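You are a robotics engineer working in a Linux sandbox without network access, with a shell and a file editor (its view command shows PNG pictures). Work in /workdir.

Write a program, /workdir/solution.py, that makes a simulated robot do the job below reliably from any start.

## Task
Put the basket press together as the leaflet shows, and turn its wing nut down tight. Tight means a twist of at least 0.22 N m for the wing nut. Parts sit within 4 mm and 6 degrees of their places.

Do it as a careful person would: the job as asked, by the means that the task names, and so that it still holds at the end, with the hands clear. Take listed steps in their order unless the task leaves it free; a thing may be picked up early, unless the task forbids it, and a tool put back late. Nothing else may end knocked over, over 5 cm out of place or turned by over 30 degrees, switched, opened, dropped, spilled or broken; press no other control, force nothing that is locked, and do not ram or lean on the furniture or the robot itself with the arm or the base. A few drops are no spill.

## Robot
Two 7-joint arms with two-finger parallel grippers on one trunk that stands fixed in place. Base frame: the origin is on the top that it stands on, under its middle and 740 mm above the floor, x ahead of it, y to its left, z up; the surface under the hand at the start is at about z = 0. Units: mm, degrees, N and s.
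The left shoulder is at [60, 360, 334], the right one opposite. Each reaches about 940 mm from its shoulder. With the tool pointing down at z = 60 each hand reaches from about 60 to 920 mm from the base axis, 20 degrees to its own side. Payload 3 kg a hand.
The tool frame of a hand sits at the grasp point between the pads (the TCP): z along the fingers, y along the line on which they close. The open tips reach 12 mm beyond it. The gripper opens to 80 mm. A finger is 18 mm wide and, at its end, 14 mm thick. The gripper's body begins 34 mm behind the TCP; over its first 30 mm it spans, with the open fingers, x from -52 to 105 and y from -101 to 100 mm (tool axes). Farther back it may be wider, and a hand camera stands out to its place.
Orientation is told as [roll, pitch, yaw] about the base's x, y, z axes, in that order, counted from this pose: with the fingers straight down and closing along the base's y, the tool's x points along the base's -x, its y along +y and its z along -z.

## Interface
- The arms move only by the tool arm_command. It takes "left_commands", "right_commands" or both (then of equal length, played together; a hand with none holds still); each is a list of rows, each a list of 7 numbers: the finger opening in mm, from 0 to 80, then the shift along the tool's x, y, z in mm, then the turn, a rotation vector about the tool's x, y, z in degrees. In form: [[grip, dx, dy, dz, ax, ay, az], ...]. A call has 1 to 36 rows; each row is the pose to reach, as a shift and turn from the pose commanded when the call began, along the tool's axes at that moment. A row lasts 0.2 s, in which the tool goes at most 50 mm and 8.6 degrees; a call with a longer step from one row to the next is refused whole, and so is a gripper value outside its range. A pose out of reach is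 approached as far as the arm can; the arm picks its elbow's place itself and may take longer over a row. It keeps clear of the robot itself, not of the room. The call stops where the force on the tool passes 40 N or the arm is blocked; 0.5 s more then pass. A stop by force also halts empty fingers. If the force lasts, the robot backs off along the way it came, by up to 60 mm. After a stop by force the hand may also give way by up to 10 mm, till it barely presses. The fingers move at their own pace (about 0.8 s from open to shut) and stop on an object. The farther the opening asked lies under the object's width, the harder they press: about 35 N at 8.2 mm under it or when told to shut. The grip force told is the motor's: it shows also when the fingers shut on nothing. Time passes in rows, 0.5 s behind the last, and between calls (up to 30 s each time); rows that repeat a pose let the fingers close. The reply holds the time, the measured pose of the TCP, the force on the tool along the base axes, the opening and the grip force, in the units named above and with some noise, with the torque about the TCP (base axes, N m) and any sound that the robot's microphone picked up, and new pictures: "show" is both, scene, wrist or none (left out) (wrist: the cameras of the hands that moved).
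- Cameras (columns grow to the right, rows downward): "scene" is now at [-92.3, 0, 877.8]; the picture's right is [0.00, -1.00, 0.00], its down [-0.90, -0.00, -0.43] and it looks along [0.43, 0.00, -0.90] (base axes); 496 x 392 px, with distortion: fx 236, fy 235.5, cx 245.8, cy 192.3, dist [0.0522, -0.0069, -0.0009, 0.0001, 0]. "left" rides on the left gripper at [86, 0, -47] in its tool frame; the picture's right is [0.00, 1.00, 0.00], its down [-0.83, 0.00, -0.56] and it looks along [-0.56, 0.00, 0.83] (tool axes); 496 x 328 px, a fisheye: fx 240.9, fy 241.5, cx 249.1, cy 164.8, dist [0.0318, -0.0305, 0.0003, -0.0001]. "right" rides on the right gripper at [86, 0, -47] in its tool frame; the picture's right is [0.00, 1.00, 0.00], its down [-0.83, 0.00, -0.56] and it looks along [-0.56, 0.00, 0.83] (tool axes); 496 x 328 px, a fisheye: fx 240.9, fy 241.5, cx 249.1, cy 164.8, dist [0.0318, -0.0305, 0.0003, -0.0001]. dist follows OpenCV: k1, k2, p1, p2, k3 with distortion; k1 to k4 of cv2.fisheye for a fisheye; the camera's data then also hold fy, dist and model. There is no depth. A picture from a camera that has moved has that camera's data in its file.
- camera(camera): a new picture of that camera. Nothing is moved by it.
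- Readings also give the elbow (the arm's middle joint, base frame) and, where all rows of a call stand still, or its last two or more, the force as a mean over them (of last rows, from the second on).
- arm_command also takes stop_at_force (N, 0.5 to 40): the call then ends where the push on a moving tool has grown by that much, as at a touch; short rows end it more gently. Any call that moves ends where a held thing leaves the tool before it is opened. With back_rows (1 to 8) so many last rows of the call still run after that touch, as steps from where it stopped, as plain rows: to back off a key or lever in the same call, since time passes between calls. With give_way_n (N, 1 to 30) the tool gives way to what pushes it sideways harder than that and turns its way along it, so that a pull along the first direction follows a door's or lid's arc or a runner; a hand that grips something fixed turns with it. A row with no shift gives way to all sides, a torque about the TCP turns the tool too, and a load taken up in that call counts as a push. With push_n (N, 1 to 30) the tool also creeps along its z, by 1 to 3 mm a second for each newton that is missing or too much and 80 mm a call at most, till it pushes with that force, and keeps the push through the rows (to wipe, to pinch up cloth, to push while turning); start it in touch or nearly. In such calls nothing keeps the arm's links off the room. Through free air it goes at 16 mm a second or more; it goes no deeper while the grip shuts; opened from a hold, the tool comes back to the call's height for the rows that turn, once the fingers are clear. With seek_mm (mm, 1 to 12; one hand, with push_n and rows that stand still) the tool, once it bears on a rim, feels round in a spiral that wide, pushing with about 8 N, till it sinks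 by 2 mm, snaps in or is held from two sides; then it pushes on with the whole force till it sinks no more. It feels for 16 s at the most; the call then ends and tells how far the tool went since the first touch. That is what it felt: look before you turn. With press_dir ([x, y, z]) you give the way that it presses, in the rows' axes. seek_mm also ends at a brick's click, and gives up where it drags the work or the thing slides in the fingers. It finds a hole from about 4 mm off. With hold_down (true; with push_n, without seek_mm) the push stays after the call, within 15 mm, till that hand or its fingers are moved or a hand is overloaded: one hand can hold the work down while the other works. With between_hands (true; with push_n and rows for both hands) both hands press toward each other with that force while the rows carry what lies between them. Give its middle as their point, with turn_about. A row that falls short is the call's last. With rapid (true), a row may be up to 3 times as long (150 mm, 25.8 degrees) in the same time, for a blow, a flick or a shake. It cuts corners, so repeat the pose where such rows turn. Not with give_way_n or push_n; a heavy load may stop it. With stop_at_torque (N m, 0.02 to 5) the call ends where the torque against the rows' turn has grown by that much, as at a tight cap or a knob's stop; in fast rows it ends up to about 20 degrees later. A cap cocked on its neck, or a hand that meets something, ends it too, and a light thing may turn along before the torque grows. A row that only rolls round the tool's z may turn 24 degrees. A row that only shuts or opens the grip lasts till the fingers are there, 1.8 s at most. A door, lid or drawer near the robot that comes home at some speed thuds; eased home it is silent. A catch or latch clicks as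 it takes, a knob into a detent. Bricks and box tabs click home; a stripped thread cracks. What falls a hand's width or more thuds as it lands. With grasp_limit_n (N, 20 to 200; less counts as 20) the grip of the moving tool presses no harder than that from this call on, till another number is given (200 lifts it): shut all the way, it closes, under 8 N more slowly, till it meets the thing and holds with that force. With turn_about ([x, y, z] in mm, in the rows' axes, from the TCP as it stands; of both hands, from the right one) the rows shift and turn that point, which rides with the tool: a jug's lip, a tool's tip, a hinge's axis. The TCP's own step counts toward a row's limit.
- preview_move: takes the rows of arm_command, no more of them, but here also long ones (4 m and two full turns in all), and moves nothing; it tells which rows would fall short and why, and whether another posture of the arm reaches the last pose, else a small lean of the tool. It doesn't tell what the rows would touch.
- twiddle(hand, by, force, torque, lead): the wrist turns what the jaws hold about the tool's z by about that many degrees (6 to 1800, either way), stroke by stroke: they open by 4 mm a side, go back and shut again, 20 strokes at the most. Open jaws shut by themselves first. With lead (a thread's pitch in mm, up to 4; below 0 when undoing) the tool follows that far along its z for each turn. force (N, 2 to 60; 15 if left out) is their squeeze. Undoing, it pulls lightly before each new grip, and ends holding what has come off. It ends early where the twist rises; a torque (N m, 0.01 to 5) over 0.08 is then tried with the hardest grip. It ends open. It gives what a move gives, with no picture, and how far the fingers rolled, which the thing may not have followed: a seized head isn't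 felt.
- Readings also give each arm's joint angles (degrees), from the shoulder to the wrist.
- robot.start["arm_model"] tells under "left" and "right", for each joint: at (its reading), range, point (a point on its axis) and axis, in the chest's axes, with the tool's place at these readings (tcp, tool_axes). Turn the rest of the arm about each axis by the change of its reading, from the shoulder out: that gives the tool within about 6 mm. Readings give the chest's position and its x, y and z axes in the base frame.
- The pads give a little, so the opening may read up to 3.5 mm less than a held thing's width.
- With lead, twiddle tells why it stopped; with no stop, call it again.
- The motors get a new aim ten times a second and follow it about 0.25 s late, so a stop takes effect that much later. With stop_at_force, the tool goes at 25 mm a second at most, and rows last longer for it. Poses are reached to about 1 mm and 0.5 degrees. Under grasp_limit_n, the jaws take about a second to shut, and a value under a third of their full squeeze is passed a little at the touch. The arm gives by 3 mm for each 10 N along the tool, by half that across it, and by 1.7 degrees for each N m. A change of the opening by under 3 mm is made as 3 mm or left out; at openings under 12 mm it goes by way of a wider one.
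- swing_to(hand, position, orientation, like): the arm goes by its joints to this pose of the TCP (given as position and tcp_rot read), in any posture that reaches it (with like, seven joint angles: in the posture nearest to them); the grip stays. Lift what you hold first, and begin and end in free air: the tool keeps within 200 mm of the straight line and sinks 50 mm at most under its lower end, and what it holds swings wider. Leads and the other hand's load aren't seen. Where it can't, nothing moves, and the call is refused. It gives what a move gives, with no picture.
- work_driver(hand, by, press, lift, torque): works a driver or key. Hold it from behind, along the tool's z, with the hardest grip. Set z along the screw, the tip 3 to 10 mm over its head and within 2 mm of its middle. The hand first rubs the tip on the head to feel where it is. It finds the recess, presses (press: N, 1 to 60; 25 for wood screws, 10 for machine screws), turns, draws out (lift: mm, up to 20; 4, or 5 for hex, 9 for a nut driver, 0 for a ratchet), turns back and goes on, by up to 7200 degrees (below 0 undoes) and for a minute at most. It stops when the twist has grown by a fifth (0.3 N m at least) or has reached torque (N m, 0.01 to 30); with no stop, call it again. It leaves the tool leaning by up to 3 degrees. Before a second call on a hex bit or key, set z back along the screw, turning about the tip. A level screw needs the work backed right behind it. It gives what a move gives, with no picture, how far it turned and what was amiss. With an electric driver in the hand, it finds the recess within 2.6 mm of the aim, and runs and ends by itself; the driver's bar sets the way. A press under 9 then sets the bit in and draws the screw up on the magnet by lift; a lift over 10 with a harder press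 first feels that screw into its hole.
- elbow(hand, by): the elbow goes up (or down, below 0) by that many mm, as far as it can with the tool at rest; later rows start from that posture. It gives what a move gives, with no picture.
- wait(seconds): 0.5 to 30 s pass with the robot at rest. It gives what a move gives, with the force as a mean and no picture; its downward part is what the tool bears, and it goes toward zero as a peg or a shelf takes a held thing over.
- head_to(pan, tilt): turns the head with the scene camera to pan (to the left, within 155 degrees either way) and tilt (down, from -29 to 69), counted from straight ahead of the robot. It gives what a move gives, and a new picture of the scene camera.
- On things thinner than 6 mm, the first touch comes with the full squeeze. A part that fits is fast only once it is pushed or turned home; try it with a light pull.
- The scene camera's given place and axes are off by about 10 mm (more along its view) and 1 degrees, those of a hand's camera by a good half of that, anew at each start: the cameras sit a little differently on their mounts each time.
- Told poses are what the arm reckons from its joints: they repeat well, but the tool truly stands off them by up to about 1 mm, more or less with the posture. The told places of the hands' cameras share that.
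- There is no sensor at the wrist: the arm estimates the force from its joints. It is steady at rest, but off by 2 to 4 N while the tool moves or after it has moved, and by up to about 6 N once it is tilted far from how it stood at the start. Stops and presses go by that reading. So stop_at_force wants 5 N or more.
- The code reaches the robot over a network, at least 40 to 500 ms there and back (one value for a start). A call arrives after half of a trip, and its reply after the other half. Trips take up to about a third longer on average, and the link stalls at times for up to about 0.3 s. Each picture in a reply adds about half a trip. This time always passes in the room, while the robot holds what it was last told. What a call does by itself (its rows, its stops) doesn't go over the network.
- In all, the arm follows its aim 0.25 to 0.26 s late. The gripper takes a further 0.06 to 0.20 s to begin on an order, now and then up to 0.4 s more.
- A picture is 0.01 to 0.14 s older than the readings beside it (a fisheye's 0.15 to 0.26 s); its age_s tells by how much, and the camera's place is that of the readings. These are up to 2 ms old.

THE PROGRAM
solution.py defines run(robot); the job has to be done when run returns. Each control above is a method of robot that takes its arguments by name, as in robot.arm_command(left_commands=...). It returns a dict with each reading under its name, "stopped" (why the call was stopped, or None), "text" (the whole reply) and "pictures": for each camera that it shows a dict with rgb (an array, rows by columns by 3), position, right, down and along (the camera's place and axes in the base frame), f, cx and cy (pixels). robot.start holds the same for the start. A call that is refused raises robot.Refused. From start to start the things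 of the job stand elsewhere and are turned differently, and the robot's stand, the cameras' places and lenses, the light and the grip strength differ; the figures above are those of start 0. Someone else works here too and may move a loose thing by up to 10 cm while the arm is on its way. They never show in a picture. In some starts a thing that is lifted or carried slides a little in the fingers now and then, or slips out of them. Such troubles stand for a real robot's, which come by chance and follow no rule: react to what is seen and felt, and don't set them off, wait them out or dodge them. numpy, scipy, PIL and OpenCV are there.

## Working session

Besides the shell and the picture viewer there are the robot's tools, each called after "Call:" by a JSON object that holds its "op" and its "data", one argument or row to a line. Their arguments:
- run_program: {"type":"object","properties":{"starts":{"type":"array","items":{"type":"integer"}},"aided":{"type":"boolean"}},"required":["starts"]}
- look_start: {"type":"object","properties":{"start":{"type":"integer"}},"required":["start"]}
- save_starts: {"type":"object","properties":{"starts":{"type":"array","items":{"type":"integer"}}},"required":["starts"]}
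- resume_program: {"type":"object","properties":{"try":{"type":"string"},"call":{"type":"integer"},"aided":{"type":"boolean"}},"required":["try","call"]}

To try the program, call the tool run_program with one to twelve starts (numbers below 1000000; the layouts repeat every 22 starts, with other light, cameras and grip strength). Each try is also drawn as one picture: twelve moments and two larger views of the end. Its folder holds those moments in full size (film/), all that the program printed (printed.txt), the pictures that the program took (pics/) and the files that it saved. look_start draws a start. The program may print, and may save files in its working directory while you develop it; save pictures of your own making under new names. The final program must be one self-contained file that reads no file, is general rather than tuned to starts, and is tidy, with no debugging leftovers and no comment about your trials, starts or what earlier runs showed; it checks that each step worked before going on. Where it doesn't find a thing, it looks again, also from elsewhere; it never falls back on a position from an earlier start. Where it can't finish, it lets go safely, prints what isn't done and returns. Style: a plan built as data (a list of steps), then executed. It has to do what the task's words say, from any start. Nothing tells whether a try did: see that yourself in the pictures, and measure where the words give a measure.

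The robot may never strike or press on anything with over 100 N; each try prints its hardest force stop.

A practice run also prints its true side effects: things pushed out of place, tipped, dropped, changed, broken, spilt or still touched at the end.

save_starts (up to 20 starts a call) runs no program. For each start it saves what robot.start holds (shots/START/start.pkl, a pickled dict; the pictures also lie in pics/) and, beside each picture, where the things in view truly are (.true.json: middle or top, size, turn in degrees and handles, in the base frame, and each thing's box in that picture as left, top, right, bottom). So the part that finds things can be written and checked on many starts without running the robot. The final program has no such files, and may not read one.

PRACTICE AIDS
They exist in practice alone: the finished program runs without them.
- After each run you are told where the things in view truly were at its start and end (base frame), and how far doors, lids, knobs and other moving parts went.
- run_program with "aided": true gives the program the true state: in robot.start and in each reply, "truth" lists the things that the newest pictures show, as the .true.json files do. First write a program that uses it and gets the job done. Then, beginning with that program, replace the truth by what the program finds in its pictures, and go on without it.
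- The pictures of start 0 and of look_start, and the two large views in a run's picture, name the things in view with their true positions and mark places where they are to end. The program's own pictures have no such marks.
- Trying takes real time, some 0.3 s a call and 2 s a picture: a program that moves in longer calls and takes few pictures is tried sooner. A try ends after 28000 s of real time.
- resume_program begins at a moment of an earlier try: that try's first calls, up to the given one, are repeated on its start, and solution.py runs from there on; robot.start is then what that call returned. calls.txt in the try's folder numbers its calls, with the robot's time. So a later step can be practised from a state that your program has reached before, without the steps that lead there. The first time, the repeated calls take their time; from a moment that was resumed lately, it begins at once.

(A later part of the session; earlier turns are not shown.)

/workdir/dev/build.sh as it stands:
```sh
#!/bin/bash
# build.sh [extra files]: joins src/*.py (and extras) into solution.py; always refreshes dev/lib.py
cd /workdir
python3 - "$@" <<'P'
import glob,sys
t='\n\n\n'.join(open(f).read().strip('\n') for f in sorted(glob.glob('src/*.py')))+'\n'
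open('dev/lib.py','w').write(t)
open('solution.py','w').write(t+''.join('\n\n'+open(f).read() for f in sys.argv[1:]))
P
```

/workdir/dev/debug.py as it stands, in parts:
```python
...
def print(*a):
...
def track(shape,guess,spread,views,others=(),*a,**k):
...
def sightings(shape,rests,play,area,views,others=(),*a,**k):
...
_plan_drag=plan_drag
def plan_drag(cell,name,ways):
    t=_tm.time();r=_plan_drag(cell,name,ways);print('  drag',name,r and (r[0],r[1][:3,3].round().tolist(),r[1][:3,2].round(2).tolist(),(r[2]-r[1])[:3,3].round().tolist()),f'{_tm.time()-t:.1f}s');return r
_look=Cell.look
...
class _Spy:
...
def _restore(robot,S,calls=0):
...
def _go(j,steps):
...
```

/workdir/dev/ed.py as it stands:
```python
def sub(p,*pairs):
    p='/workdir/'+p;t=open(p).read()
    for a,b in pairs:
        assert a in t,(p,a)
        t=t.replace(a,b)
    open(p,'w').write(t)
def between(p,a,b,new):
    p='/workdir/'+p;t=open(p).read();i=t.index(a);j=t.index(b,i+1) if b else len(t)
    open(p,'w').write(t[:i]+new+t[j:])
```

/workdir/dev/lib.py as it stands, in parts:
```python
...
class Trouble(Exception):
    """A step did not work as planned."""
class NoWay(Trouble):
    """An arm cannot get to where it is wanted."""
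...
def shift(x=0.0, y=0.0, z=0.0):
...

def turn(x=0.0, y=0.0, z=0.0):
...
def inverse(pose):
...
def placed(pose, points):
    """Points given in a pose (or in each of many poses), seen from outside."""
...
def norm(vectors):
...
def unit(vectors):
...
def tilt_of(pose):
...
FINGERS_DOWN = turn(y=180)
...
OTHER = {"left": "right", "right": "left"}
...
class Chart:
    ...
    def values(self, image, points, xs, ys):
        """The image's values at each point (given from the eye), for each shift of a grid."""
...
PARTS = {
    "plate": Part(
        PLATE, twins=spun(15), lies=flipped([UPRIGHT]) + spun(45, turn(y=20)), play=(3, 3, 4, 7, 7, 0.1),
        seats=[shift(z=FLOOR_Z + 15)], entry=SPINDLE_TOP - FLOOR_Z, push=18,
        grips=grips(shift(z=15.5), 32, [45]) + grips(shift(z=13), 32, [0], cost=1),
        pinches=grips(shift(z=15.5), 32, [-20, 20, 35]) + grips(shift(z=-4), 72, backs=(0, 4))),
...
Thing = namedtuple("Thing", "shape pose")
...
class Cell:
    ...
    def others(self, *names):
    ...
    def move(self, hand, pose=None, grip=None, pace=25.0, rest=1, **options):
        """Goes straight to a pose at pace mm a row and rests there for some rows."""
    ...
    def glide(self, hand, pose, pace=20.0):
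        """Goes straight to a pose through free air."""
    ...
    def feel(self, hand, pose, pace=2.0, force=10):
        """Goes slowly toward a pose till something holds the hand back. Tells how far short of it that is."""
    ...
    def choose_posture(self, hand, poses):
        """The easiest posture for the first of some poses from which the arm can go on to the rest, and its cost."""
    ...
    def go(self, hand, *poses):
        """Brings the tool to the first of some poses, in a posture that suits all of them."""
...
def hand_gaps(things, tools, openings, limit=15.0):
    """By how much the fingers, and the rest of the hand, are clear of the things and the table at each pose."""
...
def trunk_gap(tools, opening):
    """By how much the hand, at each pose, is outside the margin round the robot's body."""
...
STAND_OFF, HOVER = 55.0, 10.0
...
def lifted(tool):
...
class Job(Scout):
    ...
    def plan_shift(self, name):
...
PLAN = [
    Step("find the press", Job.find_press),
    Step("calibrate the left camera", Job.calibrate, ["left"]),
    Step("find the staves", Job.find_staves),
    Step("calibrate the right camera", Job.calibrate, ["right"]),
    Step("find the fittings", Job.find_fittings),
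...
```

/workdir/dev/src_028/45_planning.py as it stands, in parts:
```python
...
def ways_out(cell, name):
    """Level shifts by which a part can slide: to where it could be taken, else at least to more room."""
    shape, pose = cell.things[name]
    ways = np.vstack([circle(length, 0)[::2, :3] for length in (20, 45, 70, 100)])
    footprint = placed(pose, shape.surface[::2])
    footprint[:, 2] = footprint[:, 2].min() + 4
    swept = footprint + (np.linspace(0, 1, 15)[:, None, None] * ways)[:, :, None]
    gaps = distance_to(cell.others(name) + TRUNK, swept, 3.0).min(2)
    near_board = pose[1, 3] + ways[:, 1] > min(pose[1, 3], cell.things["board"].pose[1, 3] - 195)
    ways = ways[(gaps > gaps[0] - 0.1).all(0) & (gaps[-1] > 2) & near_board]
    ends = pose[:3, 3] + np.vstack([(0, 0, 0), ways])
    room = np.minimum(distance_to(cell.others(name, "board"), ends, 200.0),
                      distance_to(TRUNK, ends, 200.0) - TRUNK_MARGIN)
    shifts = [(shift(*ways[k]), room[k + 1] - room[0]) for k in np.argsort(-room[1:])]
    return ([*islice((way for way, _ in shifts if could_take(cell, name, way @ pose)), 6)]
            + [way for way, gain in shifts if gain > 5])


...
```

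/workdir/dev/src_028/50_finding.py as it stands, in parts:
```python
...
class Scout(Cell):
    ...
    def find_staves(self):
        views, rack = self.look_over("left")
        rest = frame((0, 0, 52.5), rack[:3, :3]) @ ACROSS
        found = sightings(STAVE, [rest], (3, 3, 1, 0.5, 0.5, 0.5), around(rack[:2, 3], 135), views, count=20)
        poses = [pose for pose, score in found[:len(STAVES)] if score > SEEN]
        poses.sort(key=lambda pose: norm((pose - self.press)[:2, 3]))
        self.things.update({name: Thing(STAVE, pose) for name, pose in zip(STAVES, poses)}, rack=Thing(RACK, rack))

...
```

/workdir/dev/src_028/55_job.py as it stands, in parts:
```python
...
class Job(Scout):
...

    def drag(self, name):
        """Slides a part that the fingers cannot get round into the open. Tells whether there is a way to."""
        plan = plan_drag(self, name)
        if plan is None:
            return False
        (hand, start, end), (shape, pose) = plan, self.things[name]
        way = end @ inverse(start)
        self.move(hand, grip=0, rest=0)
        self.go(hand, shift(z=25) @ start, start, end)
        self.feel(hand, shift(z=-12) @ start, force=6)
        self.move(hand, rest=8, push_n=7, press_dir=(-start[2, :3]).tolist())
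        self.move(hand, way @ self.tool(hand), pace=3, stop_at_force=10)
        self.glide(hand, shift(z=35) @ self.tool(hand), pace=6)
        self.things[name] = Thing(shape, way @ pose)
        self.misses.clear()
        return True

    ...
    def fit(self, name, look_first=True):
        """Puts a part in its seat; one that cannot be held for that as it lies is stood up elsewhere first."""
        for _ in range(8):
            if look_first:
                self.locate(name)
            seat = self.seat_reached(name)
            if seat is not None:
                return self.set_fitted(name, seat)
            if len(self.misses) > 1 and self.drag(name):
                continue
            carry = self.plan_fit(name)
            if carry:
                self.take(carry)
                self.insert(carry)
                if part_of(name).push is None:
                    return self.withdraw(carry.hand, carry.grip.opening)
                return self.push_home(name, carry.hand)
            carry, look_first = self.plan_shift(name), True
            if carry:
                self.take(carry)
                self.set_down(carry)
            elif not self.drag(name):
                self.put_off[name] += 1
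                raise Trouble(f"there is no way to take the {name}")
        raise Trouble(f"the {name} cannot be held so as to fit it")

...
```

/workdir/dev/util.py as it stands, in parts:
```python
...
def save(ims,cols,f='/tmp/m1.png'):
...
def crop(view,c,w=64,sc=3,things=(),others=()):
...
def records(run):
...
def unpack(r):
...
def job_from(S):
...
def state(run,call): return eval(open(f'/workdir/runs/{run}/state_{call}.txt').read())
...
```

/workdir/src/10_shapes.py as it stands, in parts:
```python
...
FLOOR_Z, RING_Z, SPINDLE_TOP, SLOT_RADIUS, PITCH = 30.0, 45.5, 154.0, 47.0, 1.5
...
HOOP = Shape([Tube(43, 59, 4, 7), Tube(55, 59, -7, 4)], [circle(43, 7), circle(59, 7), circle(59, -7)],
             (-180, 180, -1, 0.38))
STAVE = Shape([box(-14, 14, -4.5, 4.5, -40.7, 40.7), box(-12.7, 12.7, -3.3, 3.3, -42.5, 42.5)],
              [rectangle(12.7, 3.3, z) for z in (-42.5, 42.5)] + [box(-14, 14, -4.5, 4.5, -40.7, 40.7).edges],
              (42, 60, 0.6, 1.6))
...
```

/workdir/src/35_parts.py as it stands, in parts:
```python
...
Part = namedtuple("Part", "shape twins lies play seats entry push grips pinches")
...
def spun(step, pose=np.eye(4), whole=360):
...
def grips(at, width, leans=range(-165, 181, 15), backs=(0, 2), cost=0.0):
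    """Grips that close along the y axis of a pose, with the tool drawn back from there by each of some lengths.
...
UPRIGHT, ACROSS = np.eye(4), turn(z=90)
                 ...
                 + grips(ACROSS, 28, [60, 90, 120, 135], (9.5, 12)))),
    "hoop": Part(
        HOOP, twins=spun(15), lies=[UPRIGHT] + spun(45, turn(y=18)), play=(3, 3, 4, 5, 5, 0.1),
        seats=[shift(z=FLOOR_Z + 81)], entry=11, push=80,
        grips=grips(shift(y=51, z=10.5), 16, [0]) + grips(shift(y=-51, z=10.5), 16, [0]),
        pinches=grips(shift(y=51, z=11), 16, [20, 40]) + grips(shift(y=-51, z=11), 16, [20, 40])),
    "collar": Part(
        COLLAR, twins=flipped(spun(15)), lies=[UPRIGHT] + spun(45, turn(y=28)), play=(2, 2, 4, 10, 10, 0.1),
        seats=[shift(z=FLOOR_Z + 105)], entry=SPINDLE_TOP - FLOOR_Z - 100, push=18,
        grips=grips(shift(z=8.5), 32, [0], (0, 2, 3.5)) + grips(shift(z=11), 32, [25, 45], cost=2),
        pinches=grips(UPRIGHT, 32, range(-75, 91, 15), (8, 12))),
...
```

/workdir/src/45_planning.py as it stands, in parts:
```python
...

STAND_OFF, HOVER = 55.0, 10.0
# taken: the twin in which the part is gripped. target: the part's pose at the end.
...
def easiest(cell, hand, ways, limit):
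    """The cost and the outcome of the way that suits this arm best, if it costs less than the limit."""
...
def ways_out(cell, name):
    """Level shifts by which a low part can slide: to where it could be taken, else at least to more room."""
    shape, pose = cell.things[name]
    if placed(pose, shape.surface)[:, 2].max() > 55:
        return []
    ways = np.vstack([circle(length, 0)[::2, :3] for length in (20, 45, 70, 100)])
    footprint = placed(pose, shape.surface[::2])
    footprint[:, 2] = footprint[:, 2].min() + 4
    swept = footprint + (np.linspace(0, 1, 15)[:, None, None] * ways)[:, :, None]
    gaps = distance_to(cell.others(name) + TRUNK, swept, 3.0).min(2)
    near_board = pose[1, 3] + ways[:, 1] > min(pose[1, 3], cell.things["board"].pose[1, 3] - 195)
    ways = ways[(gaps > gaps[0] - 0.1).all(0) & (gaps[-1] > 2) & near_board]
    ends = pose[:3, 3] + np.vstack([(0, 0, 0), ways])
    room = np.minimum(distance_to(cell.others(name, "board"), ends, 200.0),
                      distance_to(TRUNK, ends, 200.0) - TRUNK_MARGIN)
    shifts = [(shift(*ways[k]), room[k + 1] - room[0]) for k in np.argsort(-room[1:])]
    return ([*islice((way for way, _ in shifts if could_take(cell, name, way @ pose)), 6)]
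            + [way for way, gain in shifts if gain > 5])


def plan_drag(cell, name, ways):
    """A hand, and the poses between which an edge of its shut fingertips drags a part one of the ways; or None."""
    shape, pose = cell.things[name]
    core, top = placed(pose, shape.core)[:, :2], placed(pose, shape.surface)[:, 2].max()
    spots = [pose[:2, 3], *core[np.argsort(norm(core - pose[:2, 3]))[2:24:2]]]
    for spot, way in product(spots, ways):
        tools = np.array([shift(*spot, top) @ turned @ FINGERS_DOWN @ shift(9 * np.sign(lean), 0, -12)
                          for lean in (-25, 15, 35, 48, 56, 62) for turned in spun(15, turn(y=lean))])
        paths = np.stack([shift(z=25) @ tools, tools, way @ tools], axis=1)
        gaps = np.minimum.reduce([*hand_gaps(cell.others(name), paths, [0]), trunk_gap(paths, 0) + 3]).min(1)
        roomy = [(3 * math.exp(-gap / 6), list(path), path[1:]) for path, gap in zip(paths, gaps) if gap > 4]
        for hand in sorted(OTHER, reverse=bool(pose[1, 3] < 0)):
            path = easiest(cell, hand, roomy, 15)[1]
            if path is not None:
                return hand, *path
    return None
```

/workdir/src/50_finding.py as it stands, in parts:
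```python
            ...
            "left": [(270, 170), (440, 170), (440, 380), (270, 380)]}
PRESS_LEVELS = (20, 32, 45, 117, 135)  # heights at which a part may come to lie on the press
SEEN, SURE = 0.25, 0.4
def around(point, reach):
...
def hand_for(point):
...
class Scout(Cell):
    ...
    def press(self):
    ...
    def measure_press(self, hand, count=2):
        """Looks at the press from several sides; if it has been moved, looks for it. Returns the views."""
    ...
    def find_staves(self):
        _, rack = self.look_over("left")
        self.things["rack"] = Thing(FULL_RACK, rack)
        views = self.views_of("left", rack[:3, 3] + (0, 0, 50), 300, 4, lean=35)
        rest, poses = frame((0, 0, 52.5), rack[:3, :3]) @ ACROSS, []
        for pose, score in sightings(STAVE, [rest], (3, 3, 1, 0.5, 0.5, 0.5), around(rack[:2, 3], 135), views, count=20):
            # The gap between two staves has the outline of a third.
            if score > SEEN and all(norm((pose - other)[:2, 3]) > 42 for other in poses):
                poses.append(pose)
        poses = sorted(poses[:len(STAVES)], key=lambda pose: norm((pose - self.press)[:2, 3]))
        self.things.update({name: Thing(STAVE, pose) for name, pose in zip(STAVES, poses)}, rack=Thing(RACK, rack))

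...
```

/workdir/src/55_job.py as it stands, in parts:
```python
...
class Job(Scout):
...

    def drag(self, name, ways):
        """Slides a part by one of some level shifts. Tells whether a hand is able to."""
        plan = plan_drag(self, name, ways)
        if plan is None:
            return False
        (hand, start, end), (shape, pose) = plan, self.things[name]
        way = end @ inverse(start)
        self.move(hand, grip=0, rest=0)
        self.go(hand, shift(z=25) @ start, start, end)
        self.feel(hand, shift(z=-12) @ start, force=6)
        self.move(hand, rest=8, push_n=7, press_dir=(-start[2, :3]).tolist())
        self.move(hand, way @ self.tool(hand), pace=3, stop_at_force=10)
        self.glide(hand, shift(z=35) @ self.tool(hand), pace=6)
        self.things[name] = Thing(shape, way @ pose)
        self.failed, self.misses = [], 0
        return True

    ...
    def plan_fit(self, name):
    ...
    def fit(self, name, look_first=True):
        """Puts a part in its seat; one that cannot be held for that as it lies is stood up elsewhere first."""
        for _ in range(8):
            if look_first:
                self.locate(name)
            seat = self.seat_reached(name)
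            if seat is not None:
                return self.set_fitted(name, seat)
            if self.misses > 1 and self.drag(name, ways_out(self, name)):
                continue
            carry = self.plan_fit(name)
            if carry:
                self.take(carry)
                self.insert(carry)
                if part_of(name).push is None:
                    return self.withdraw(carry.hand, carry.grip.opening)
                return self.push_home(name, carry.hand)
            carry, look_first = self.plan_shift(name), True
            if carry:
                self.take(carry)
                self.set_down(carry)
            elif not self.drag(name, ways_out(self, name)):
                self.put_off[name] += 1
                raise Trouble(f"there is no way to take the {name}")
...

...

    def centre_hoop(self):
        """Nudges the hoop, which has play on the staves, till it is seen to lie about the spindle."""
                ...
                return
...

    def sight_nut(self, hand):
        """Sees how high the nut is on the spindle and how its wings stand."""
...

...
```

Call:
{"op": "resume_program", "data": {
  "try": "028_start18",
  "call": 396,
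  "aided": true
}}

```text
start 18: the program ran to its end; ended at 902 s after 51 calls; force stops 0; side effects: none; picture: runs/029_start18/film.png
truly, at the start (base frame, mm): basket press middle [310.0, -65.0, 77.0], turned -85.0 degrees; oak stave middle [383.0, 326.0, 53.0], turned -89.0 degrees; oak stave middle [384.0, 268.0, 53.0], turned -89.0 degrees; oak stave middle [385.0, 210.0, 53.0], turned -89.0 degrees; oak stave middle [386.0, 152.0, 53.0], turned -89.0 degrees; oak stave middle [263.0, 324.0, 53.0], turned -89.0 degrees; oak stave middle [264.0, 266.0, 53.0], turned -89.0 degrees; oak stave middle [265.0, 208.0, 53.0], turned -89.0 degrees; oak stave middle [266.0, 150.0, 53.0], turned -89.0 degrees; pressing plate middle [127.0, -227.0, 21.0], turned -82.0 degrees; steel hoop middle [306.0, -267.0, 17.0], turned -143.0 degrees; pressing block middle [403.0, -388.0, 45.0], turned -174.0 degrees; brass collar middle [323.0, -430.0, 15.0], turned 102.0 degrees; wing nut middle [178.0, -318.0, 24.0], turned -48.0 degrees; press leaflet middle [560.0, -60.0, 133.0], turned -90.0 degrees; fittings board middle [300.0, -347.0, 5.0], turned -89.0 degrees
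truly, at the end (base frame, mm): basket press middle [310.0, -65.0, 77.0], turned -85.0 degrees; oak stave middle [284.0, -34.0, 73.0], turned -130.0 degrees; oak stave middle [347.0, -27.0, 73.0], turned -40.0 degrees; oak stave middle [355.0, -92.0, 73.0], turned -130.0 degrees; oak stave middle [290.0, -97.0, 73.0], turned -40.0 degrees; oak stave middle [316.0, -17.0, 73.0], turned 5.0 degrees; oak stave middle [366.0, -60.0, 73.0], turned -85.0 degrees; oak stave middle [325.0, -109.0, 73.0], turned -175.0 degrees; oak stave middle [273.0, -68.0, 73.0], turned -85.0 degrees; pressing plate middle [321.0, -64.0, 45.0], turned -106.0 degrees; steel hoop middle [335.0, -76.0, 97.0], turned -123.0 degrees; pressing block middle [321.0, -64.0, 95.0], turned -126.0 degrees; brass collar middle [323.0, -430.0, 15.0], turned 102.0 degrees; wing nut middle [178.0, -319.0, 24.0], turned -48.0 degrees; gilt-rimmed glass middle [262.0, -635.0, 51.0], turned -90.0 degrees; gilt-rimmed glass middle [262.0, -755.0, 51.0], turned -90.0 degrees
Trouble when trying to centre the hoop: the hoop is not seen
Trouble when trying to centre the hoop: the hoop is not seen
Trouble when trying to centre the hoop: the hoop is not seen
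Trouble when trying to centre the hoop: the hoop is not seen
Trouble when trying to centre the hoop: the hoop is not seen
Trouble when trying to centre the hoop: the hoop is not seen
Trouble when trying to centre the hoop: the hoop is not seen
NOT DONE centre the hoop
real 659s cpu 8s calls 447
```

```bash
cd /workdir && export PYTHONPATH=$PYTHONPATH:/workdir/dev OMP_NUM_THREADS=1; head -12 runs/029_start18/log.txt | cut -c1-200; cat > /tmp/a.py <<'P'
from util import *
R=records('029_start18');ims=[]
for n in (2,4):
    sh,V,O=unpack(R[n])
    ims+=[np.ascontiguousarray(crop(v,(321,-64,95),190,2)) for v in V]
save(ims,4)
for d in sorted(glob.glob('/workdir/runs/02[78]_*')):
    R=records(d.split('/')[-1]);H=[r for r in R.values() if r['tag']=='check_hold' and r['shape']=='HOOP']
    if not H: continue
    r=H[-1];tool=r['views'][0][2];nx=R[r['n']+2]
    T=[t for q in R.values() if q['n']>r['n']+1 for v in q['views'] for t in v[4] if t['name']=='steel hoop'][0]
    P=R[r['n']+1]['pose'];u=unit((tool-P)[:2,3]);o=np.array(T['centre'][:2])-P[:2,3]
    a=np.degrees(np.arctan2(*(inverse(P)@tool)[1::-1,3]))%45
    print(d[-11:],'grip side',u,'slot phase',round(a),'offset along',round(o@u,1),'across',round(u[0]*o[1]-u[1]*o[0],1))
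P
python3 /tmp/a.py; for d in runs/02[78]_*; do grep -A40 "== put the hoop" $d/log.txt | grep "force': 10" | grep "w1[45]" | tail -1 | cut -c1-100; done
```

```text
== centre the hoop after call 397 clock 801.9
  #1 measure_press PRESS 0.68 at [320.1 -64.2  -0.7] tilt 0.0 d [-0.1  0.6 -0.7 -0.   0.   0.3] 
  #2 centre_hoop HOOP 0.83 at [325.3 -64.8 109.7] tilt 0.2 d [ 1.1  5.1 -0.6  0.2  0.  -0. ] err [-0.7  0.2 -1.3] true tilt 0
  drag hoop ('right', [371.0, -106.0, 131.0], [0.18, -0.18, -0.97], [-5.0, 1.0, 0.0]) 1.2s
    c405 r {} p[292.5, -47.4, 234.6] f[1.2, -1.7, 1.1] t[0.01, 0.09, 0.21] w0.0  
    c409 r {'stop_at_force': 6} p[371.8, -105.6, 132.1] f[1.8, 0.5, 2.8] t[-0.12, 0.05, 0.06] w0.0 stopped in row 15 (right hand): the force on the tool changed by as mu 
    c410 r {'stop_at_force': 6} p[371.3, -106.9, 121.7] f[1.7, -0.1, -0.5] t[-0.11, 0.18, 0.18] w0.0 stopped in row 8 (right hand): the force on the tool changed by as muc 
    c411 r {'stop_at_force': 6} p[371.9, -107.5, 118.6] f[0.4, -1.1, 0.3] t[-0.06, 0.05, 0.2] w0.0 stopped in row 3 (right hand): the force on the tool changed by as muc 
    c412 r {'stop_at_force': 6} p[372.4, -107.1, 119.0] f[5.0, -2.7, 1.1] t[0.0, 0.22, 0.15] w0.0  
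    c413 r {'push_n': 7, 'press_dir': [-0.25881904510252063, -0.0, 0.9659258262890682]} p[372.6, -106.9, 116.5] f[4.2, -6.1, 6.2] t[0.38, 0.46, 0.29] w0.0  
    c414 r {'stop_at_force': 10} p[371.8, -107.4, 116.3] f[-1.0, -1.0, 0.3] t[0.02, -0.1, 0.23] w0.0 stopped in row 3 (right hand): the force on the tool changed by as muc 
  #3 measure_press PRESS 0.56 at [320.3 -64.   -0.8] tilt 0.0 d [ 0.2 -0.2 -0.8 -0.   0.  -0.2] 
/027_start1 grip side [0.99 0.11] slot phase 0 offset along 2.9 across -1.2
027_start10 grip side [1.   0.08] slot phase 44 offset along 0.9 across -0.3
027_start11 grip side [0.99 0.13] slot phase 14 offset along 0.0 across -0.1
027_start12 grip side [1.   0.02] slot phase 44 offset along 0.0 across 0.4
027_start13 grip side [0.96 0.27] slot phase 15 offset along 0.9 across -0.6
027_start15 grip side [0.96 0.3 ] slot phase 15 offset along -1.5 across -0.8
027_start16 grip side [0.96 0.26] slot phase 0 offset along 0.3 across -0.4
/027_start2 grip side [0.97 0.24] slot phase 29 offset along 1.2 across 0.7
027_start21 grip side [ 0.97 -0.23] slot phase 15 offset along 0.3 across -0.1
/027_start4 grip side [0.89 0.45] slot phase 1 offset along 1.7 across 0.6
/027_start6 grip side [ 0.98 -0.19] slot phase 45 offset along 2.2 across -1.7
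/027_start8 grip side [0.99 0.14] slot phase 30 offset along 1.0 across -0.2
028_start10 grip side [1.   0.09] slot phase 0 offset along 0.2 across 1.6
028_start14 grip side [0.97 0.25] slot phase 30 offset along -0.7 across -0.7
028_start17 grip side [1.   0.08] slot phase 45 offset along 1.6 across 0.7
028_start18 grip side [0.99 0.1 ] slot phase 0 offset along 5.1 across -1.5
028_start19 grip side [ 1.  -0.1] slot phase 0 offset along 0.7 across -0.3
028_start20 grip side [0.99 0.17] slot phase 0 offset along 0.2 across 0.8
/028_start5 grip side [ 1.   -0.04] slot phase 15 offset along -0.8 across -0.6
/028_start7 grip side [1.   0.08] slot phase 30 offset along -0.1 across -0.5
/028_start9 grip side [0.99 0.11] slot phase 15 offset along 0.1 across -0.9
    c441 r {'stop_at_force': 10} p[308.5, -80.7, 128.9] f[0.1, 0.4, 0.7] t[-0.09, 0.04, -0.05] w15.6
    c740 r {'stop_at_force': 10} p[342.4, 11.4, 128.4] f[-0.2, 1.8, -1.4] t[-0.34, 0.26, 0.04] w15.3
    c360 r {'stop_at_force': 10} p[288.6, 29.0, 128.0] f[-1.5, 1.1, -1.0] t[0.02, -0.19, -0.07] w14.
    c336 r {'stop_at_force': 10} p[316.7, 11.6, 128.7] f[-0.7, -0.7, -3.0] t[0.12, -0.19, 0.24] w14.
    c377 r {'stop_at_force': 10} p[304.2, 51.9, 127.9] f[0.4, -0.3, -0.1] t[0.07, 0.04, 0.36] w15.2 
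    c368 r {'stop_at_force': 10} p[312.5, 10.7, 128.5] f[-1.8, 0.6, -2.0] t[0.13, -0.14, 0.04] w14.9
    c356 r {'stop_at_force': 10} p[286.6, 49.5, 127.6] f[2.4, 1.3, -1.4] t[-0.14, 0.09, 0.18] w15.6 
    c359 r {'stop_at_force': 10} p[422.9, -51.3, 127.4] f[0.1, 0.8, 0.7] t[-0.3, -0.24, -0.01] w14.8
    c397 r {'stop_at_force': 10} p[437.1, 18.4, 127.5] f[-0.7, -0.3, -1.1] t[-0.01, -0.29, 0.02] w14
    c364 r {'stop_at_force': 10} p[363.5, 7.1, 128.2] f[0.1, -0.3, -1.0] t[0.06, 0.1, 0.13] w14.9  
    c377 r {'stop_at_force': 10} p[342.3, 12.4, 127.8] f[0.0, 1.3, -0.9] t[-0.14, -0.01, -0.08] w15.
    c377 r {'stop_at_force': 10} p[312.5, 21.9, 127.5] f[-1.1, 2.8, -1.5] t[-0.2, -0.13, 0.01] w15.4
    c345 r {'stop_at_force': 10} p[346.2, -17.5, 128.4] f[-0.3, 0.2, -1.3] t[0.04, -0.1, 0.0] w15.3 
    c389 l {'stop_at_force': 10} p[372.3, -58.8, 127.4] f[0.3, -0.5, 2.8] t[0.17, 0.1, -0.28] w15.0 
    c453 r {'stop_at_force': 10} p[373.8, -28.8, 128.0] f[-1.4, -1.1, -0.5] t[0.23, -0.2, 0.22] w14.
    c351 r {'stop_at_force': 10} p[289.7, -33.4, 127.8] f[-0.4, 0.7, -1.9] t[0.14, -0.12, 0.19] w15.
    c354 r {'stop_at_force': 10} p[364.8, 2.5, 127.7] f[0.5, 0.4, -2.7] t[0.21, 0.01, 0.19] w15.4  
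    c390 r {'stop_at_force': 10} p[372.8, -98.4, 128.1] f[0.7, 1.2, -2.8] t[-0.08, 0.12, 0.02] w14.2
    c372 r {'stop_at_force': 10} p[360.2, -2.1, 127.9] f[0.3, 0.7, -1.5] t[-0.03, -0.07, 0.1] w15.2 
```

View /tmp/m1.png

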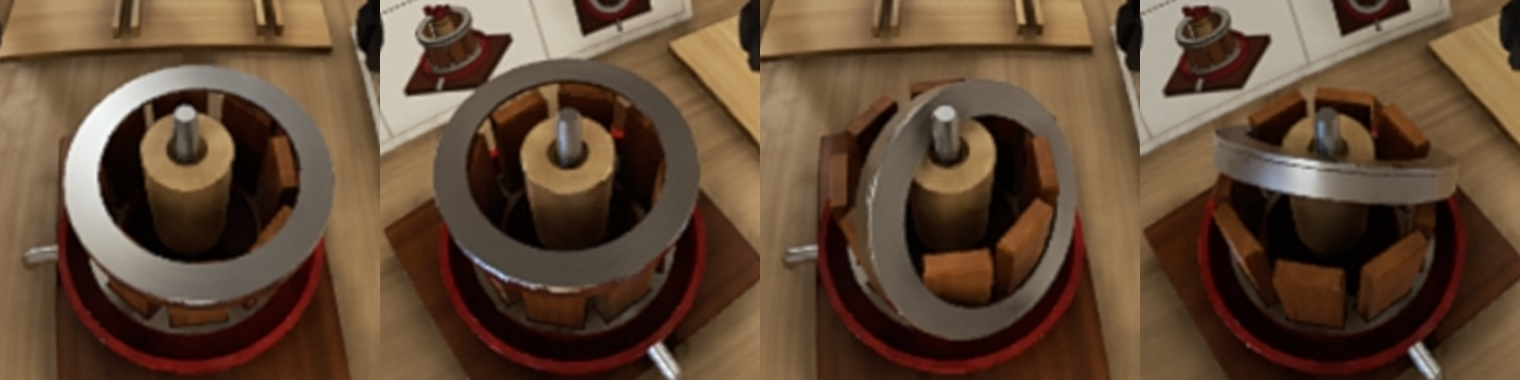

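```bash
cd /workdir && export PYTHONPATH=$PYTHONPATH:/workdir/dev OMP_NUM_THREADS=1 && python3 - <<'P'
from ed import *
between('src/45_planning.py','def plan_drag',None,'''def plan_stroke(cell, name, starts, way):
    """The hand, start and end of the easiest stroke of shut fingers on a part, by a level shift; or None."""
    paths = np.stack([shift(z=25) @ starts, starts, way @ starts], axis=1)
    gaps = np.minimum.reduce([*hand_gaps(cell.others(name), paths, [0]), trunk_gap(paths, 0) + 3]).min(1)
    roomy = [(3 * math.exp(-gap / 6), list(path), path[1:]) for path, gap in zip(paths, gaps) if gap > 4]
    for hand in sorted(OTHER, reverse=bool(cell.things[name].pose[1, 3] < 0)):
        path = easiest(cell, hand, roomy, 15)[1]
        if path is not None:
            return hand, *path
    return None


def plan_drag(cell, name):
    """The stroke with which an edge of the fingertips drags a low part into the open, or None."""
    shape, pose = cell.things[name]
    core, top = placed(pose, shape.core)[:, :2], placed(pose, shape.surface)[:, 2].max()
    if top > 55:
        return None
    spots = [pose[:2, 3], *core[np.argsort(norm(core - pose[:2, 3]))[2:24:2]]]
    tools = np.array([turned @ FINGERS_DOWN @ shift(9 * np.sign(lean), 0, -12)
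                      for lean in (-25, 15, 35, 48, 56, 62) for turned in spun(15, turn(y=lean))])
    return next(filter(None, (plan_stroke(cell, name, shift(*spot, top) @ tools, way)
                              for spot, way in product(spots, ways_out(cell, name)))), None)


def plan_nudge(cell, way):
    """The stroke with which the fingertips push the hoop by its wall along a level way, or None."""
    outward = shift(*cell.things["hoop"].pose[:3, 3]) @ turn(z=math.degrees(math.atan2(-way[1], -way[0])))
    tip = outward @ shift(HOOP.solids[0].outer + RUN_UP, 0, -3)
    starts = np.array([tip @ turn(y=lean) @ shift(14 if roll % 180 else 9, 0, 12) @ turn(z=roll) @ FINGERS_DOWN
                       for lean in (0, 10, 20, 30, 45) for roll in range(0, 360, 90)])
    return plan_stroke(cell, "hoop", starts, shift(*way + RUN_UP * unit(way)))
''')
sub('src/45_planning.py',('STAND_OFF, HOVER = 55.0, 10.0','STAND_OFF, HOVER, RUN_UP = 55.0, 10.0, 5.0'),
('''by which a low part can''','by which a part can'),('''    if placed(pose, shape.surface)[:, 2].max() > 55:
        return []
''',''))
sub('src/55_job.py',('''    def drag(self, name, ways):
        """Slides a part by one of some level shifts. Tells whether a hand is able to."""
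        plan = plan_drag(self, name, ways)
''','''    def drag(self, name):
        """Slides a part that the fingers cannot get round into the open. Tells whether there is a way to."""
        plan = plan_drag(self, name)
'''),('self.drag(name, ways_out(self, name))','self.drag(name)'))
between('src/55_job.py','    def centre_hoop','    def sight_nut','''    def nudge_hoop(self, way):
        plan = plan_nudge(self, way)
        if plan is None:
            raise NoWay("no hand reaches the hoop's wall")
        hand, start, end = plan
        self.move(hand, grip=0, rest=0)
        self.go(hand, shift(z=25) @ start, start, end)
        if self.feel(hand, start, force=6) < 2:
            self.move(hand, end, pace=0.6, stop_at_force=8)
            self.glide(hand, start, pace=3)
        self.glide(hand, shift(z=25) @ start, pace=8)

    def centre_hoop(self):
        """Nudges the hoop, which has play on the staves, till it is seen to lie about the spindle."""
        for _ in range(4):
            if "hoop" not in self.fitted:
                self.fit("hoop")
            views = self.measure_press(hand_for(self.press[:3, 3]))
            seat = self.things["hoop"].pose
            pose, score = track(HOOP, seat, (3, 3, 0.5, 0.5, 0.5, 0.1), views, self.others("hoop"))
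            way = (seat - pose)[:2, 3]
            if score < SURE:
                del self.fitted["hoop"]
            elif norm(way) < 2.2 + 0.2 * self.setbacks:
                return
            else:
                self.things["hoop"] = Thing(HOOP, pose)
                self.nudge_hoop(way)
        raise Trouble("the hoop stays off the middle")

''')
sub('src/35_parts.py',('''HOOP, twins=spun(15), lies=[UPRIGHT] + spun(45, turn(y=18)), play=(3, 3, 4, 5, 5, 0.1),
        seats=[shift(z=FLOOR_Z + 81)], entry''','''HOOP, twins=spun(45), lies=[UPRIGHT] + spun(45, turn(y=18)) + spun(24, turn(y=35)), play=(3, 3, 4, 5, 5, 0.1),
        seats=[shift(z=FLOOR_Z + 81) @ turn(z=22.5)], entry'''),
('''        pinches=grips(shift(y=51, z=11), 16, [20, 40]) + grips(shift(y=-51, z=11), 16, [20, 40])),''',
'''        pinches=[grip for y in (51, -51) for at in spun(15, shift(y=y, z=11), 45)
                 for grip in grips(at, 16, [0, 20, 40])]),'''))
sub('src/50_finding.py',('''        for pose, score in sightings(STAVE, [rest], (3, 3, 1, 0.5, 0.5, 0.5), around(rack[:2, 3], 135), views, count=20):
''','''        found = sightings(STAVE, [rest], (3, 3, 1, 0.5, 0.5, 0.5), around(rack[:2, 3], 135), views, count=20)
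        for pose, score in found:
'''),('PRESS_LEVELS = (20, 32, 45, 117, 135)','PRESS_LEVELS = (20, 32, 45, 60, 80, 100, 117, 135)'))
sub('dev/debug.py',('def plan_drag(cell,name,ways):','def plan_drag(cell,name):'),('_plan_drag(cell,name,ways);','_plan_drag(cell,name);'))
P
dev/build.sh dev/debug.py dev/x5.py; awk 'length>120{print FILENAME": "FNR": "length}' src/*.py
cat > /tmp/a.py <<'P'
from util import *
import os
for d in sorted(glob.glob('/workdir/runs/02[78]_*')):
    L=[l for l in open(d+'/log.txt') if l.startswith('==')];run=d.split('/')[-1]
    g=lambda w:[int(l.split('after call ')[1].split()[0]) for l in L if w in l]
    if not g('put the hoop'): continue
    j=job_from(state(run,g('put the hoop')[0]));c=j.plan_fit('hoop')
    out=[]
    for w in ('put the collar','== end'):
        j=job_from(state(run,g(w)[0]));out.append(''.join((plan_nudge(j,4*np.array([np.cos(a),np.sin(a)])) or '-')[0][0] for a in np.radians(range(0,360,45))))
    print(run,c and (round(c.cost,1),c.hand),out,flush=True)
P
timeout 500 python3 /tmp/a.py
```

```text
027_start1 (np.float64(3.4), 'right') ['--------', '--------']
027_start10 (np.float64(3.4), 'right') ['--------', '--------']
027_start11 (np.float64(3.3), 'right') ['--------', '--------']
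027_start12 (np.float64(3.3), 'right') ['--------', '--------']
027_start13 (np.float64(3.1), 'right') ['--------', '--------']
027_start15 (np.float64(3.4), 'right') ['--------', '--------']
027_start16 (np.float64(3.4), 'right') ['--------', '--------']
027_start2 (np.float64(3.2), 'right') ['--------', '--------']
027_start21 (np.float64(2.9), 'right') ['--------', '--------']
027_start4 (np.float64(3.4), 'right') ['--------', '--------']
027_start6 (np.float64(3.0), 'right') ['--------', '--------']
027_start8 (np.float64(3.1), 'right') ['--------', '--------']
028_start10 (np.float64(3.4), 'left') ['--------', '--------']
028_start14 (np.float64(3.3), 'right') ['--------', '--------']
028_start17 (np.float64(3.2), 'right') ['--------', '--------']
028_start18 (np.float64(3.6), 'left') ['--------', '--------']
028_start19 (np.float64(3.1), 'right') ['--------', '--------']
028_start20 (np.float64(3.3), 'right') ['--------', '--------']
028_start5 (np.float64(3.0), 'right') ['--------', '--------']
028_start7 (np.float64(3.3), 'right') ['--------', '--------']
028_start9 (np.float64(3.1), 'right') ['--------', '--------']
```

Call:
{"op": "resume_program", "data": {
  "try": "028_start18",
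  "call": 396,
  "aided": true
}}

```text
start 18: the program ran to its end; ended at 873 s after 36 calls; force stops 0; side effects: none; picture: runs/030_start18/film.png
truly, at the start (base frame, mm): basket press middle [310.0, -65.0, 77.0], turned -85.0 degrees; oak stave middle [383.0, 326.0, 53.0], turned -89.0 degrees; oak stave middle [384.0, 268.0, 53.0], turned -89.0 degrees; oak stave middle [385.0, 210.0, 53.0], turned -89.0 degrees; oak stave middle [386.0, 152.0, 53.0], turned -89.0 degrees; oak stave middle [263.0, 324.0, 53.0], turned -89.0 degrees; oak stave middle [264.0, 266.0, 53.0], turned -89.0 degrees; oak stave middle [265.0, 208.0, 53.0], turned -89.0 degrees; oak stave middle [266.0, 150.0, 53.0], turned -89.0 degrees; pressing plate middle [127.0, -227.0, 21.0], turned -82.0 degrees; steel hoop middle [306.0, -267.0, 17.0], turned -143.0 degrees; pressing block middle [403.0, -388.0, 45.0], turned -174.0 degrees; brass collar middle [323.0, -430.0, 15.0], turned 102.0 degrees; wing nut middle [178.0, -318.0, 24.0], turned -48.0 degrees; press leaflet middle [560.0, -60.0, 133.0], turned -90.0 degrees; fittings board middle [300.0, -347.0, 5.0], turned -89.0 degrees
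truly, at the end (base frame, mm): basket press middle [310.0, -65.0, 77.0], turned -85.0 degrees; oak stave middle [284.0, -34.0, 73.0], turned -130.0 degrees; oak stave middle [351.0, -28.0, 73.0], turned -40.0 degrees; oak stave middle [356.0, -94.0, 73.0], turned -130.0 degrees; oak stave middle [290.0, -100.0, 73.0], turned -40.0 degrees; oak stave middle [316.0, -17.0, 73.0], turned 6.0 degrees; oak stave middle [365.0, -60.0, 73.0], turned -85.0 degrees; oak stave middle [325.0, -111.0, 73.0], turned -174.0 degrees; oak stave middle [274.0, -68.0, 73.0], turned -85.0 degrees; pressing plate middle [321.0, -64.0, 45.0], turned -106.0 degrees; steel hoop middle [321.0, -66.0, 111.0], turned -122.0 degrees; pressing block middle [321.0, -63.0, 95.0], turned -124.0 degrees; brass collar middle [323.0, -430.0, 15.0], turned 102.0 degrees; wing nut middle [178.0, -319.0, 24.0], turned -48.0 degrees; gilt-rimmed glass middle [262.0, -635.0, 51.0], turned -90.0 degrees; gilt-rimmed glass middle [262.0, -755.0, 51.0], turned -90.0 degrees
ALL DONE
real 65s cpu 4s calls 432
```

```bash
cd /workdir && export PYTHONPATH=$PYTHONPATH:/workdir/dev OMP_NUM_THREADS=1; cut -c1-170 runs/030_start18/log.txt; cat > /tmp/a.py <<'P'
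from util import *
for d in sorted(glob.glob('/workdir/runs/02[78]_*')):
    L=[l for l in open(d+'/log.txt') if l.startswith('==')];run=d.split('/')[-1]
    g=lambda w:[int(l.split('after call ')[1].split()[0]) for l in L if w in l]
    if not g('put the hoop'): continue
    out=[]
    for w in ('put the collar','== end'):
        j=job_from(state(run,g(w)[0]));seat=j.things['hoop'].pose;s=''
        for a in np.radians(range(0,360,45)):
            way=3*np.array([np.cos(a),np.sin(a)]);j.things['hoop']=Thing(HOOP,shift(*-way)@seat);s+=(plan_nudge(j,way) or '-')[0][0]
        out.append(s)
    print(run[4:],*out,end='; ',flush=True)
P
timeout 500 python3 /tmp/a.py; head -3 runs/029_start18/calls.txt | cut -c1-200; tail -2 runs/029_start18/calls.txt | cut -c1-200; ls runs/029_start18
cat > dev/x5.py <<P
def run(robot):
    j=_restore(_Spy(robot),$(cat runs/029_start18/state_447.txt),447)
    _go(j,[s for s in PLAN if s.words=='centre the hoop'])
P
dev/build.sh dev/debug.py dev/x5.py
```

```text
== centre the hoop after call 397 clock 801.9
  #1 measure_press PRESS 0.63 at [320.2 -64.2  -0.7] tilt 0.0 d [-0.   0.6 -0.7  0.   0.   0.1] 
  #2 centre_hoop HOOP 0.84 at [325.2 -64.8 109.7] tilt 0.0 d [ 1.1  5.  -0.6  0.   0.  -0. ] err [-0.8  0.2 -1.3] true tilt 0
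    c405 r {} p[293.1, -47.9, 234.1] f[1.7, 1.1, 2.1] t[-0.19, 0.11, 0.11] w0.0  
    c408 r {'stop_at_force': 6} p[406.1, -75.1, 113.5] f[0.7, -0.7, 1.5] t[-0.03, -0.06, 0.1] w0.0  
    c409 r {'stop_at_force': 8} p[395.4, -74.4, 113.0] f[1.9, 0.3, 3.6] t[-0.13, 0.05, 0.07] w0.0  
  #3 measure_press PRESS 0.59 at [319.9 -64.2  -0.8] tilt 0.0 d [ 0.   0.2 -0.8  0.   0.   0. ] 
  #4 centre_hoop HOOP 0.82 at [320.  -67.1 109.7] tilt 0.4 d [ 2.9 -0.2 -0.6  0.4  0.2 -0. ] err [-1.  -0.1 -1.3] true tilt 0
    c418 r {} p[291.7, -48.2, 234.5] f[0.9, -1.2, 0.5] t[-0.01, 0.01, -0.02] w0.0  
    c421 r {'stop_at_force': 6} p[321.4, -140.0, 118.4] f[0.8, -0.9, 1.4] t[0.05, -0.05, 0.15] w0.0  
    c422 r {'stop_at_force': 8} p[321.0, -132.2, 118.6] f[0.6, -0.2, 0.3] t[-0.06, -0.06, 0.04] w0.0  
  #5 measure_press PRESS 0.63 at [319.9 -64.3  -0.8] tilt 0.0 d [-0.1  0.  -0.8  0.  -0.  -0.1] 
  #6 centre_hoop HOOP 0.84 at [320.4 -66.2 109.6] tilt 0.4 d [ 1.9  0.2 -0.6  0.4 -0.  -0. ] err [-0.6 -0.2 -1.4] true tilt 0
ALL DONE
== end after call 432 clock 872.8
real 65s cpu 4s calls 432
start1 rrrrrrrr rrrrrrrr; start10 llllllll llllllll; start11 llllllll llllllll; start12 llllllll llllllll; start13 llllllll llllllll; start15 rrrrrrrr rrrrrrrr; start16 rrrrrrlr rrrrrrlr; start2 llllllll lrllllll; start21 rrrrrrrr rrrrrrrr; start4 rrrrrrrr rrrrrrrr; start6 llllllll llllllll; start8 rrrrrlll lrrrllll; start10 llllllll llllllll; start14 llllllll llllllll; start17 rrrrrrrr rrrrrrrr; start18 rrrrrrrr rrrrrrrr; start19 rrrrrrrr rrrrrrrr; start20 rrrrrrrr rrrrrrrl; start5 llllllll llllllll; start7 rrrrrrrr rrrrrrrr; start9 rrrrrrrr rrrrrrrr; 1 2.7 s swing_to
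2 4.8 s swing_to
3 5.0 s camera
446 898.6 s swing_to
447 901.5 s swing_to
calls.txt
dbg0.jpg
film
film.png
log.txt
pics
printed.txt
solution.py
state_397.txt
state_447.txt
views.pkl
```

Call:
{"op": "resume_program", "data": {
  "try": "029_start18",
  "call": 447,
  "aided": true
}}

```text
start 18: the program ran to its end; ended at 1126 s after 108 calls; force stops 0; side effects: none; picture: runs/031_start18/film.png
truly, at the start (base frame, mm): basket press middle [310.0, -65.0, 77.0], turned -85.0 degrees; oak stave middle [383.0, 326.0, 53.0], turned -89.0 degrees; oak stave middle [384.0, 268.0, 53.0], turned -89.0 degrees; oak stave middle [385.0, 210.0, 53.0], turned -89.0 degrees; oak stave middle [386.0, 152.0, 53.0], turned -89.0 degrees; oak stave middle [263.0, 324.0, 53.0], turned -89.0 degrees; oak stave middle [264.0, 266.0, 53.0], turned -89.0 degrees; oak stave middle [265.0, 208.0, 53.0], turned -89.0 degrees; oak stave middle [266.0, 150.0, 53.0], turned -89.0 degrees; pressing plate middle [127.0, -227.0, 21.0], turned -82.0 degrees; steel hoop middle [306.0, -267.0, 17.0], turned -143.0 degrees; pressing block middle [403.0, -388.0, 45.0], turned -174.0 degrees; brass collar middle [323.0, -430.0, 15.0], turned 102.0 degrees; wing nut middle [178.0, -318.0, 24.0], turned -48.0 degrees; press leaflet middle [560.0, -60.0, 133.0], turned -90.0 degrees; fittings board middle [300.0, -347.0, 5.0], turned -89.0 degrees
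truly, at the end (base frame, mm): basket press middle [310.0, -65.0, 77.0], turned -85.0 degrees; oak stave middle [284.0, -34.0, 73.0], turned -130.0 degrees; oak stave middle [347.0, -27.0, 73.0], turned -40.0 degrees; oak stave middle [355.0, -92.0, 73.0], turned -130.0 degrees; oak stave middle [290.0, -97.0, 73.0], turned -40.0 degrees; oak stave middle [316.0, -17.0, 73.0], turned 5.0 degrees; oak stave middle [366.0, -60.0, 73.0], turned -85.0 degrees; oak stave middle [325.0, -109.0, 73.0], turned -175.0 degrees; oak stave middle [273.0, -68.0, 73.0], turned -85.0 degrees; pressing plate middle [321.0, -64.0, 45.0], turned -106.0 degrees; steel hoop middle [335.0, -76.0, 97.0], turned -123.0 degrees; pressing block middle [321.0, -64.0, 95.0], turned -126.0 degrees; brass collar middle [323.0, -430.0, 15.0], turned 102.0 degrees; wing nut middle [178.0, -319.0, 24.0], turned -48.0 degrees; gilt-rimmed glass middle [262.0, -635.0, 51.0], turned -90.0 degrees; gilt-rimmed glass middle [262.0, -755.0, 51.0], turned -90.0 degrees
Trouble when trying to centre the hoop: there is no way to take the hoop
Trouble when trying to centre the hoop: there is no way to take the hoop
Trouble when trying to centre the hoop: there is no way to take the hoop
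Trouble when trying to centre the hoop: there is no way to take the hoop
Trouble when trying to centre the hoop: there is no way to take the hoop
Trouble when trying to centre the hoop: there is no way to take the hoop
Trouble when trying to centre the hoop: there is no way to take the hoop
NOT DONE centre the hoop
real 301s cpu 48s calls 555
```

```bash
cd /workdir && export PYTHONPATH=$PYTHONPATH:/workdir/dev OMP_NUM_THREADS=1; dev/lg 031_start18 | head -14; cat > /tmp/a.py <<'P'
from util import *
j=job_from(state('031_start18',555));part=PARTS['hoop'];pose=j.things['hoop'].pose
print(pose,tilt_of(pose))
for z in (10.5,12):
  for y in (51,-51):
    for lean in (0,20,40,-20):
        g=grips(shift(y=y,z=z),16,[lean],(0,0))[1]
        tools=pose@np.array(spun(15))@g.pose
        sweep = tools[:, None] @ np.array([shift(z=-back) for back in (0, 3, 6, 12, 30, STAND_OFF)])
        f,b=(gap.min(1) for gap in hand_gaps(j.others(), sweep, [g.opening]))
        ok=(f>.3)&(b>3);print(z,y,lean,np.flatnonzero(ok),np.minimum(f,b-3).max().round(1),[min(j.choose_posture(h,[t@shift(z=-55),t,lifted(t)])[1] for h in OTHER).__round__(1) for t in tools[ok][:4]])
P
python3 /tmp/a.py
```

```text
== centre the hoop after call 448 clock 902.6
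  #1 measure_press PRESS 0.58 at [319.9 -64.2  -0.8] tilt 0.0 d [-0.1  0.2 -0.8  0.   0.   0. ] 
  #2 centre_hoop HOOP 0.16 at [325.2 -75.3 110.6] tilt 0.1 d [11.5  4.1  0.4 -0.   0.2  0. ] err [-9.8  0.7 13.6] tt 49
  #3 inspect HOOP 0.27 at [323.4 -78.7 117.8] tilt 20.5  err [-11.6  -2.7  20.8] tt 49
  #4 locate HOOP 0.11 at [435.3 -82.1  58.8] tilt 51.9  err [100.3  -6.1 -38.2] tt 49
  #5 locate HOOP 0.69 at [335.  -75.9  95.2] tilt 49.0  err [-0.   0.1 -1.8] tt 49
  #6 inspect HOOP 0.65 at [334.9 -76.8  95.8] tilt 49.2  err [-0.1 -0.8 -1.2] tt 49
  #7 measure_press PRESS 0.63 at [320.  -64.2  -0.6] tilt 0.0 d [-0.  -0.1 -0.6  0.   0.   0.1] 
  drag hoop None 0.0s
Trouble when trying to centre the hoop: there is no way to take the hoop
  #8 inspect HOOP 0.70 at [335.1 -76.5  95.8] tilt 49.3  err [ 0.1 -0.5 -1.2] tt 49
  #9 measure_press PRESS 0.63 at [320.2 -64.2  -0.7] tilt 0.0 d [ 0.  -0.2 -0.7  0.   0.  -0.2] 
  drag hoop None 0.0s
Trouble when trying to centre the hoop: there is no way to take the hoop
[[  0.62   0.53   0.58 334.95]
 [ -0.25   0.83  -0.5  -76.46]
 [ -0.74   0.17   0.65  95.68]
 [  0.     0.     0.     1.  ]] 49.609016484299765
10.5 51 0 [] -0.8 []
10.5 51 20 [] -0.2 []
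10.5 51 40 [] -2.6 []
10.5 51 -20 [] -0.7 []
10.5 -51 0 [] -0.8 []
10.5 -51 20 [] -0.7 []
10.5 -51 40 [] -1.8 []
10.5 -51 -20 [] -0.2 []
12 51 0 [] -0.7 []
12 51 20 [] 0.2 []
12 51 40 [] -1.6 []
12 51 -20 [] -0.7 []
12 -51 0 [] -0.7 []
12 -51 20 [] -0.7 []
12 -51 40 [] -2.6 []
12 -51 -20 [] 0.2 []
```

```bash
cd /workdir && export PYTHONPATH=$PYTHONPATH:/workdir/dev OMP_NUM_THREADS=1; python3 - <<'P'
from ed import *
between('src/35_parts.py','    "hoop": Part(','    "collar": Part(','''    "hoop": Part(
        HOOP, twins=spun(45), play=(3, 3, 4, 5, 5, 0.1),
        lies=[UPRIGHT] + spun(45, turn(y=18)) + spun(24, turn(y=35)) + spun(20, turn(y=49)),
        seats=[shift(z=FLOOR_Z + 81) @ turn(z=22.5)], entry=11, push=80,
        grips=grips(shift(y=51, z=10.5), 16, [0]) + grips(shift(y=-51, z=10.5), 16, [0]),
        pinches=([grip for y in (51, -51) for at in spun(15, shift(0, y, 11), 45) for grip in grips(at, 16, [0, 20, 40])]
                 + [grip for at in spun(15, shift(x=59), 45) for side in (90, -90)
                    for grip in grips(at @ turn(x=side), 14, [90], [5], cost=3)])),
''')
sub('src/35_parts.py',('''for at in spun(15, shift(0, y, 11), 45) for grip in grips(at, 16, [0, 20, 40])]''','''for at in spun(15, shift(y=y, z=11), 45)
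                  for grip in grips(at, 16, [0, 20, 40])]'''))
P
dev/build.sh dev/debug.py dev/x5.py; awk 'length>120{print FILENAME": "FNR": "length}' src/*.py
cat > /tmp/a.py <<'P'
from util import *
j=job_from(state('031_start18',555));t=time.time();c=j.plan_shift('hoop');print(c and (c.cost,c.hand,c.grip.width,c.target[:3,3],tilt_of(c.target)),time.time()-t)
P
python3 /tmp/a.py
```

```text
None 2.6977145671844482
```

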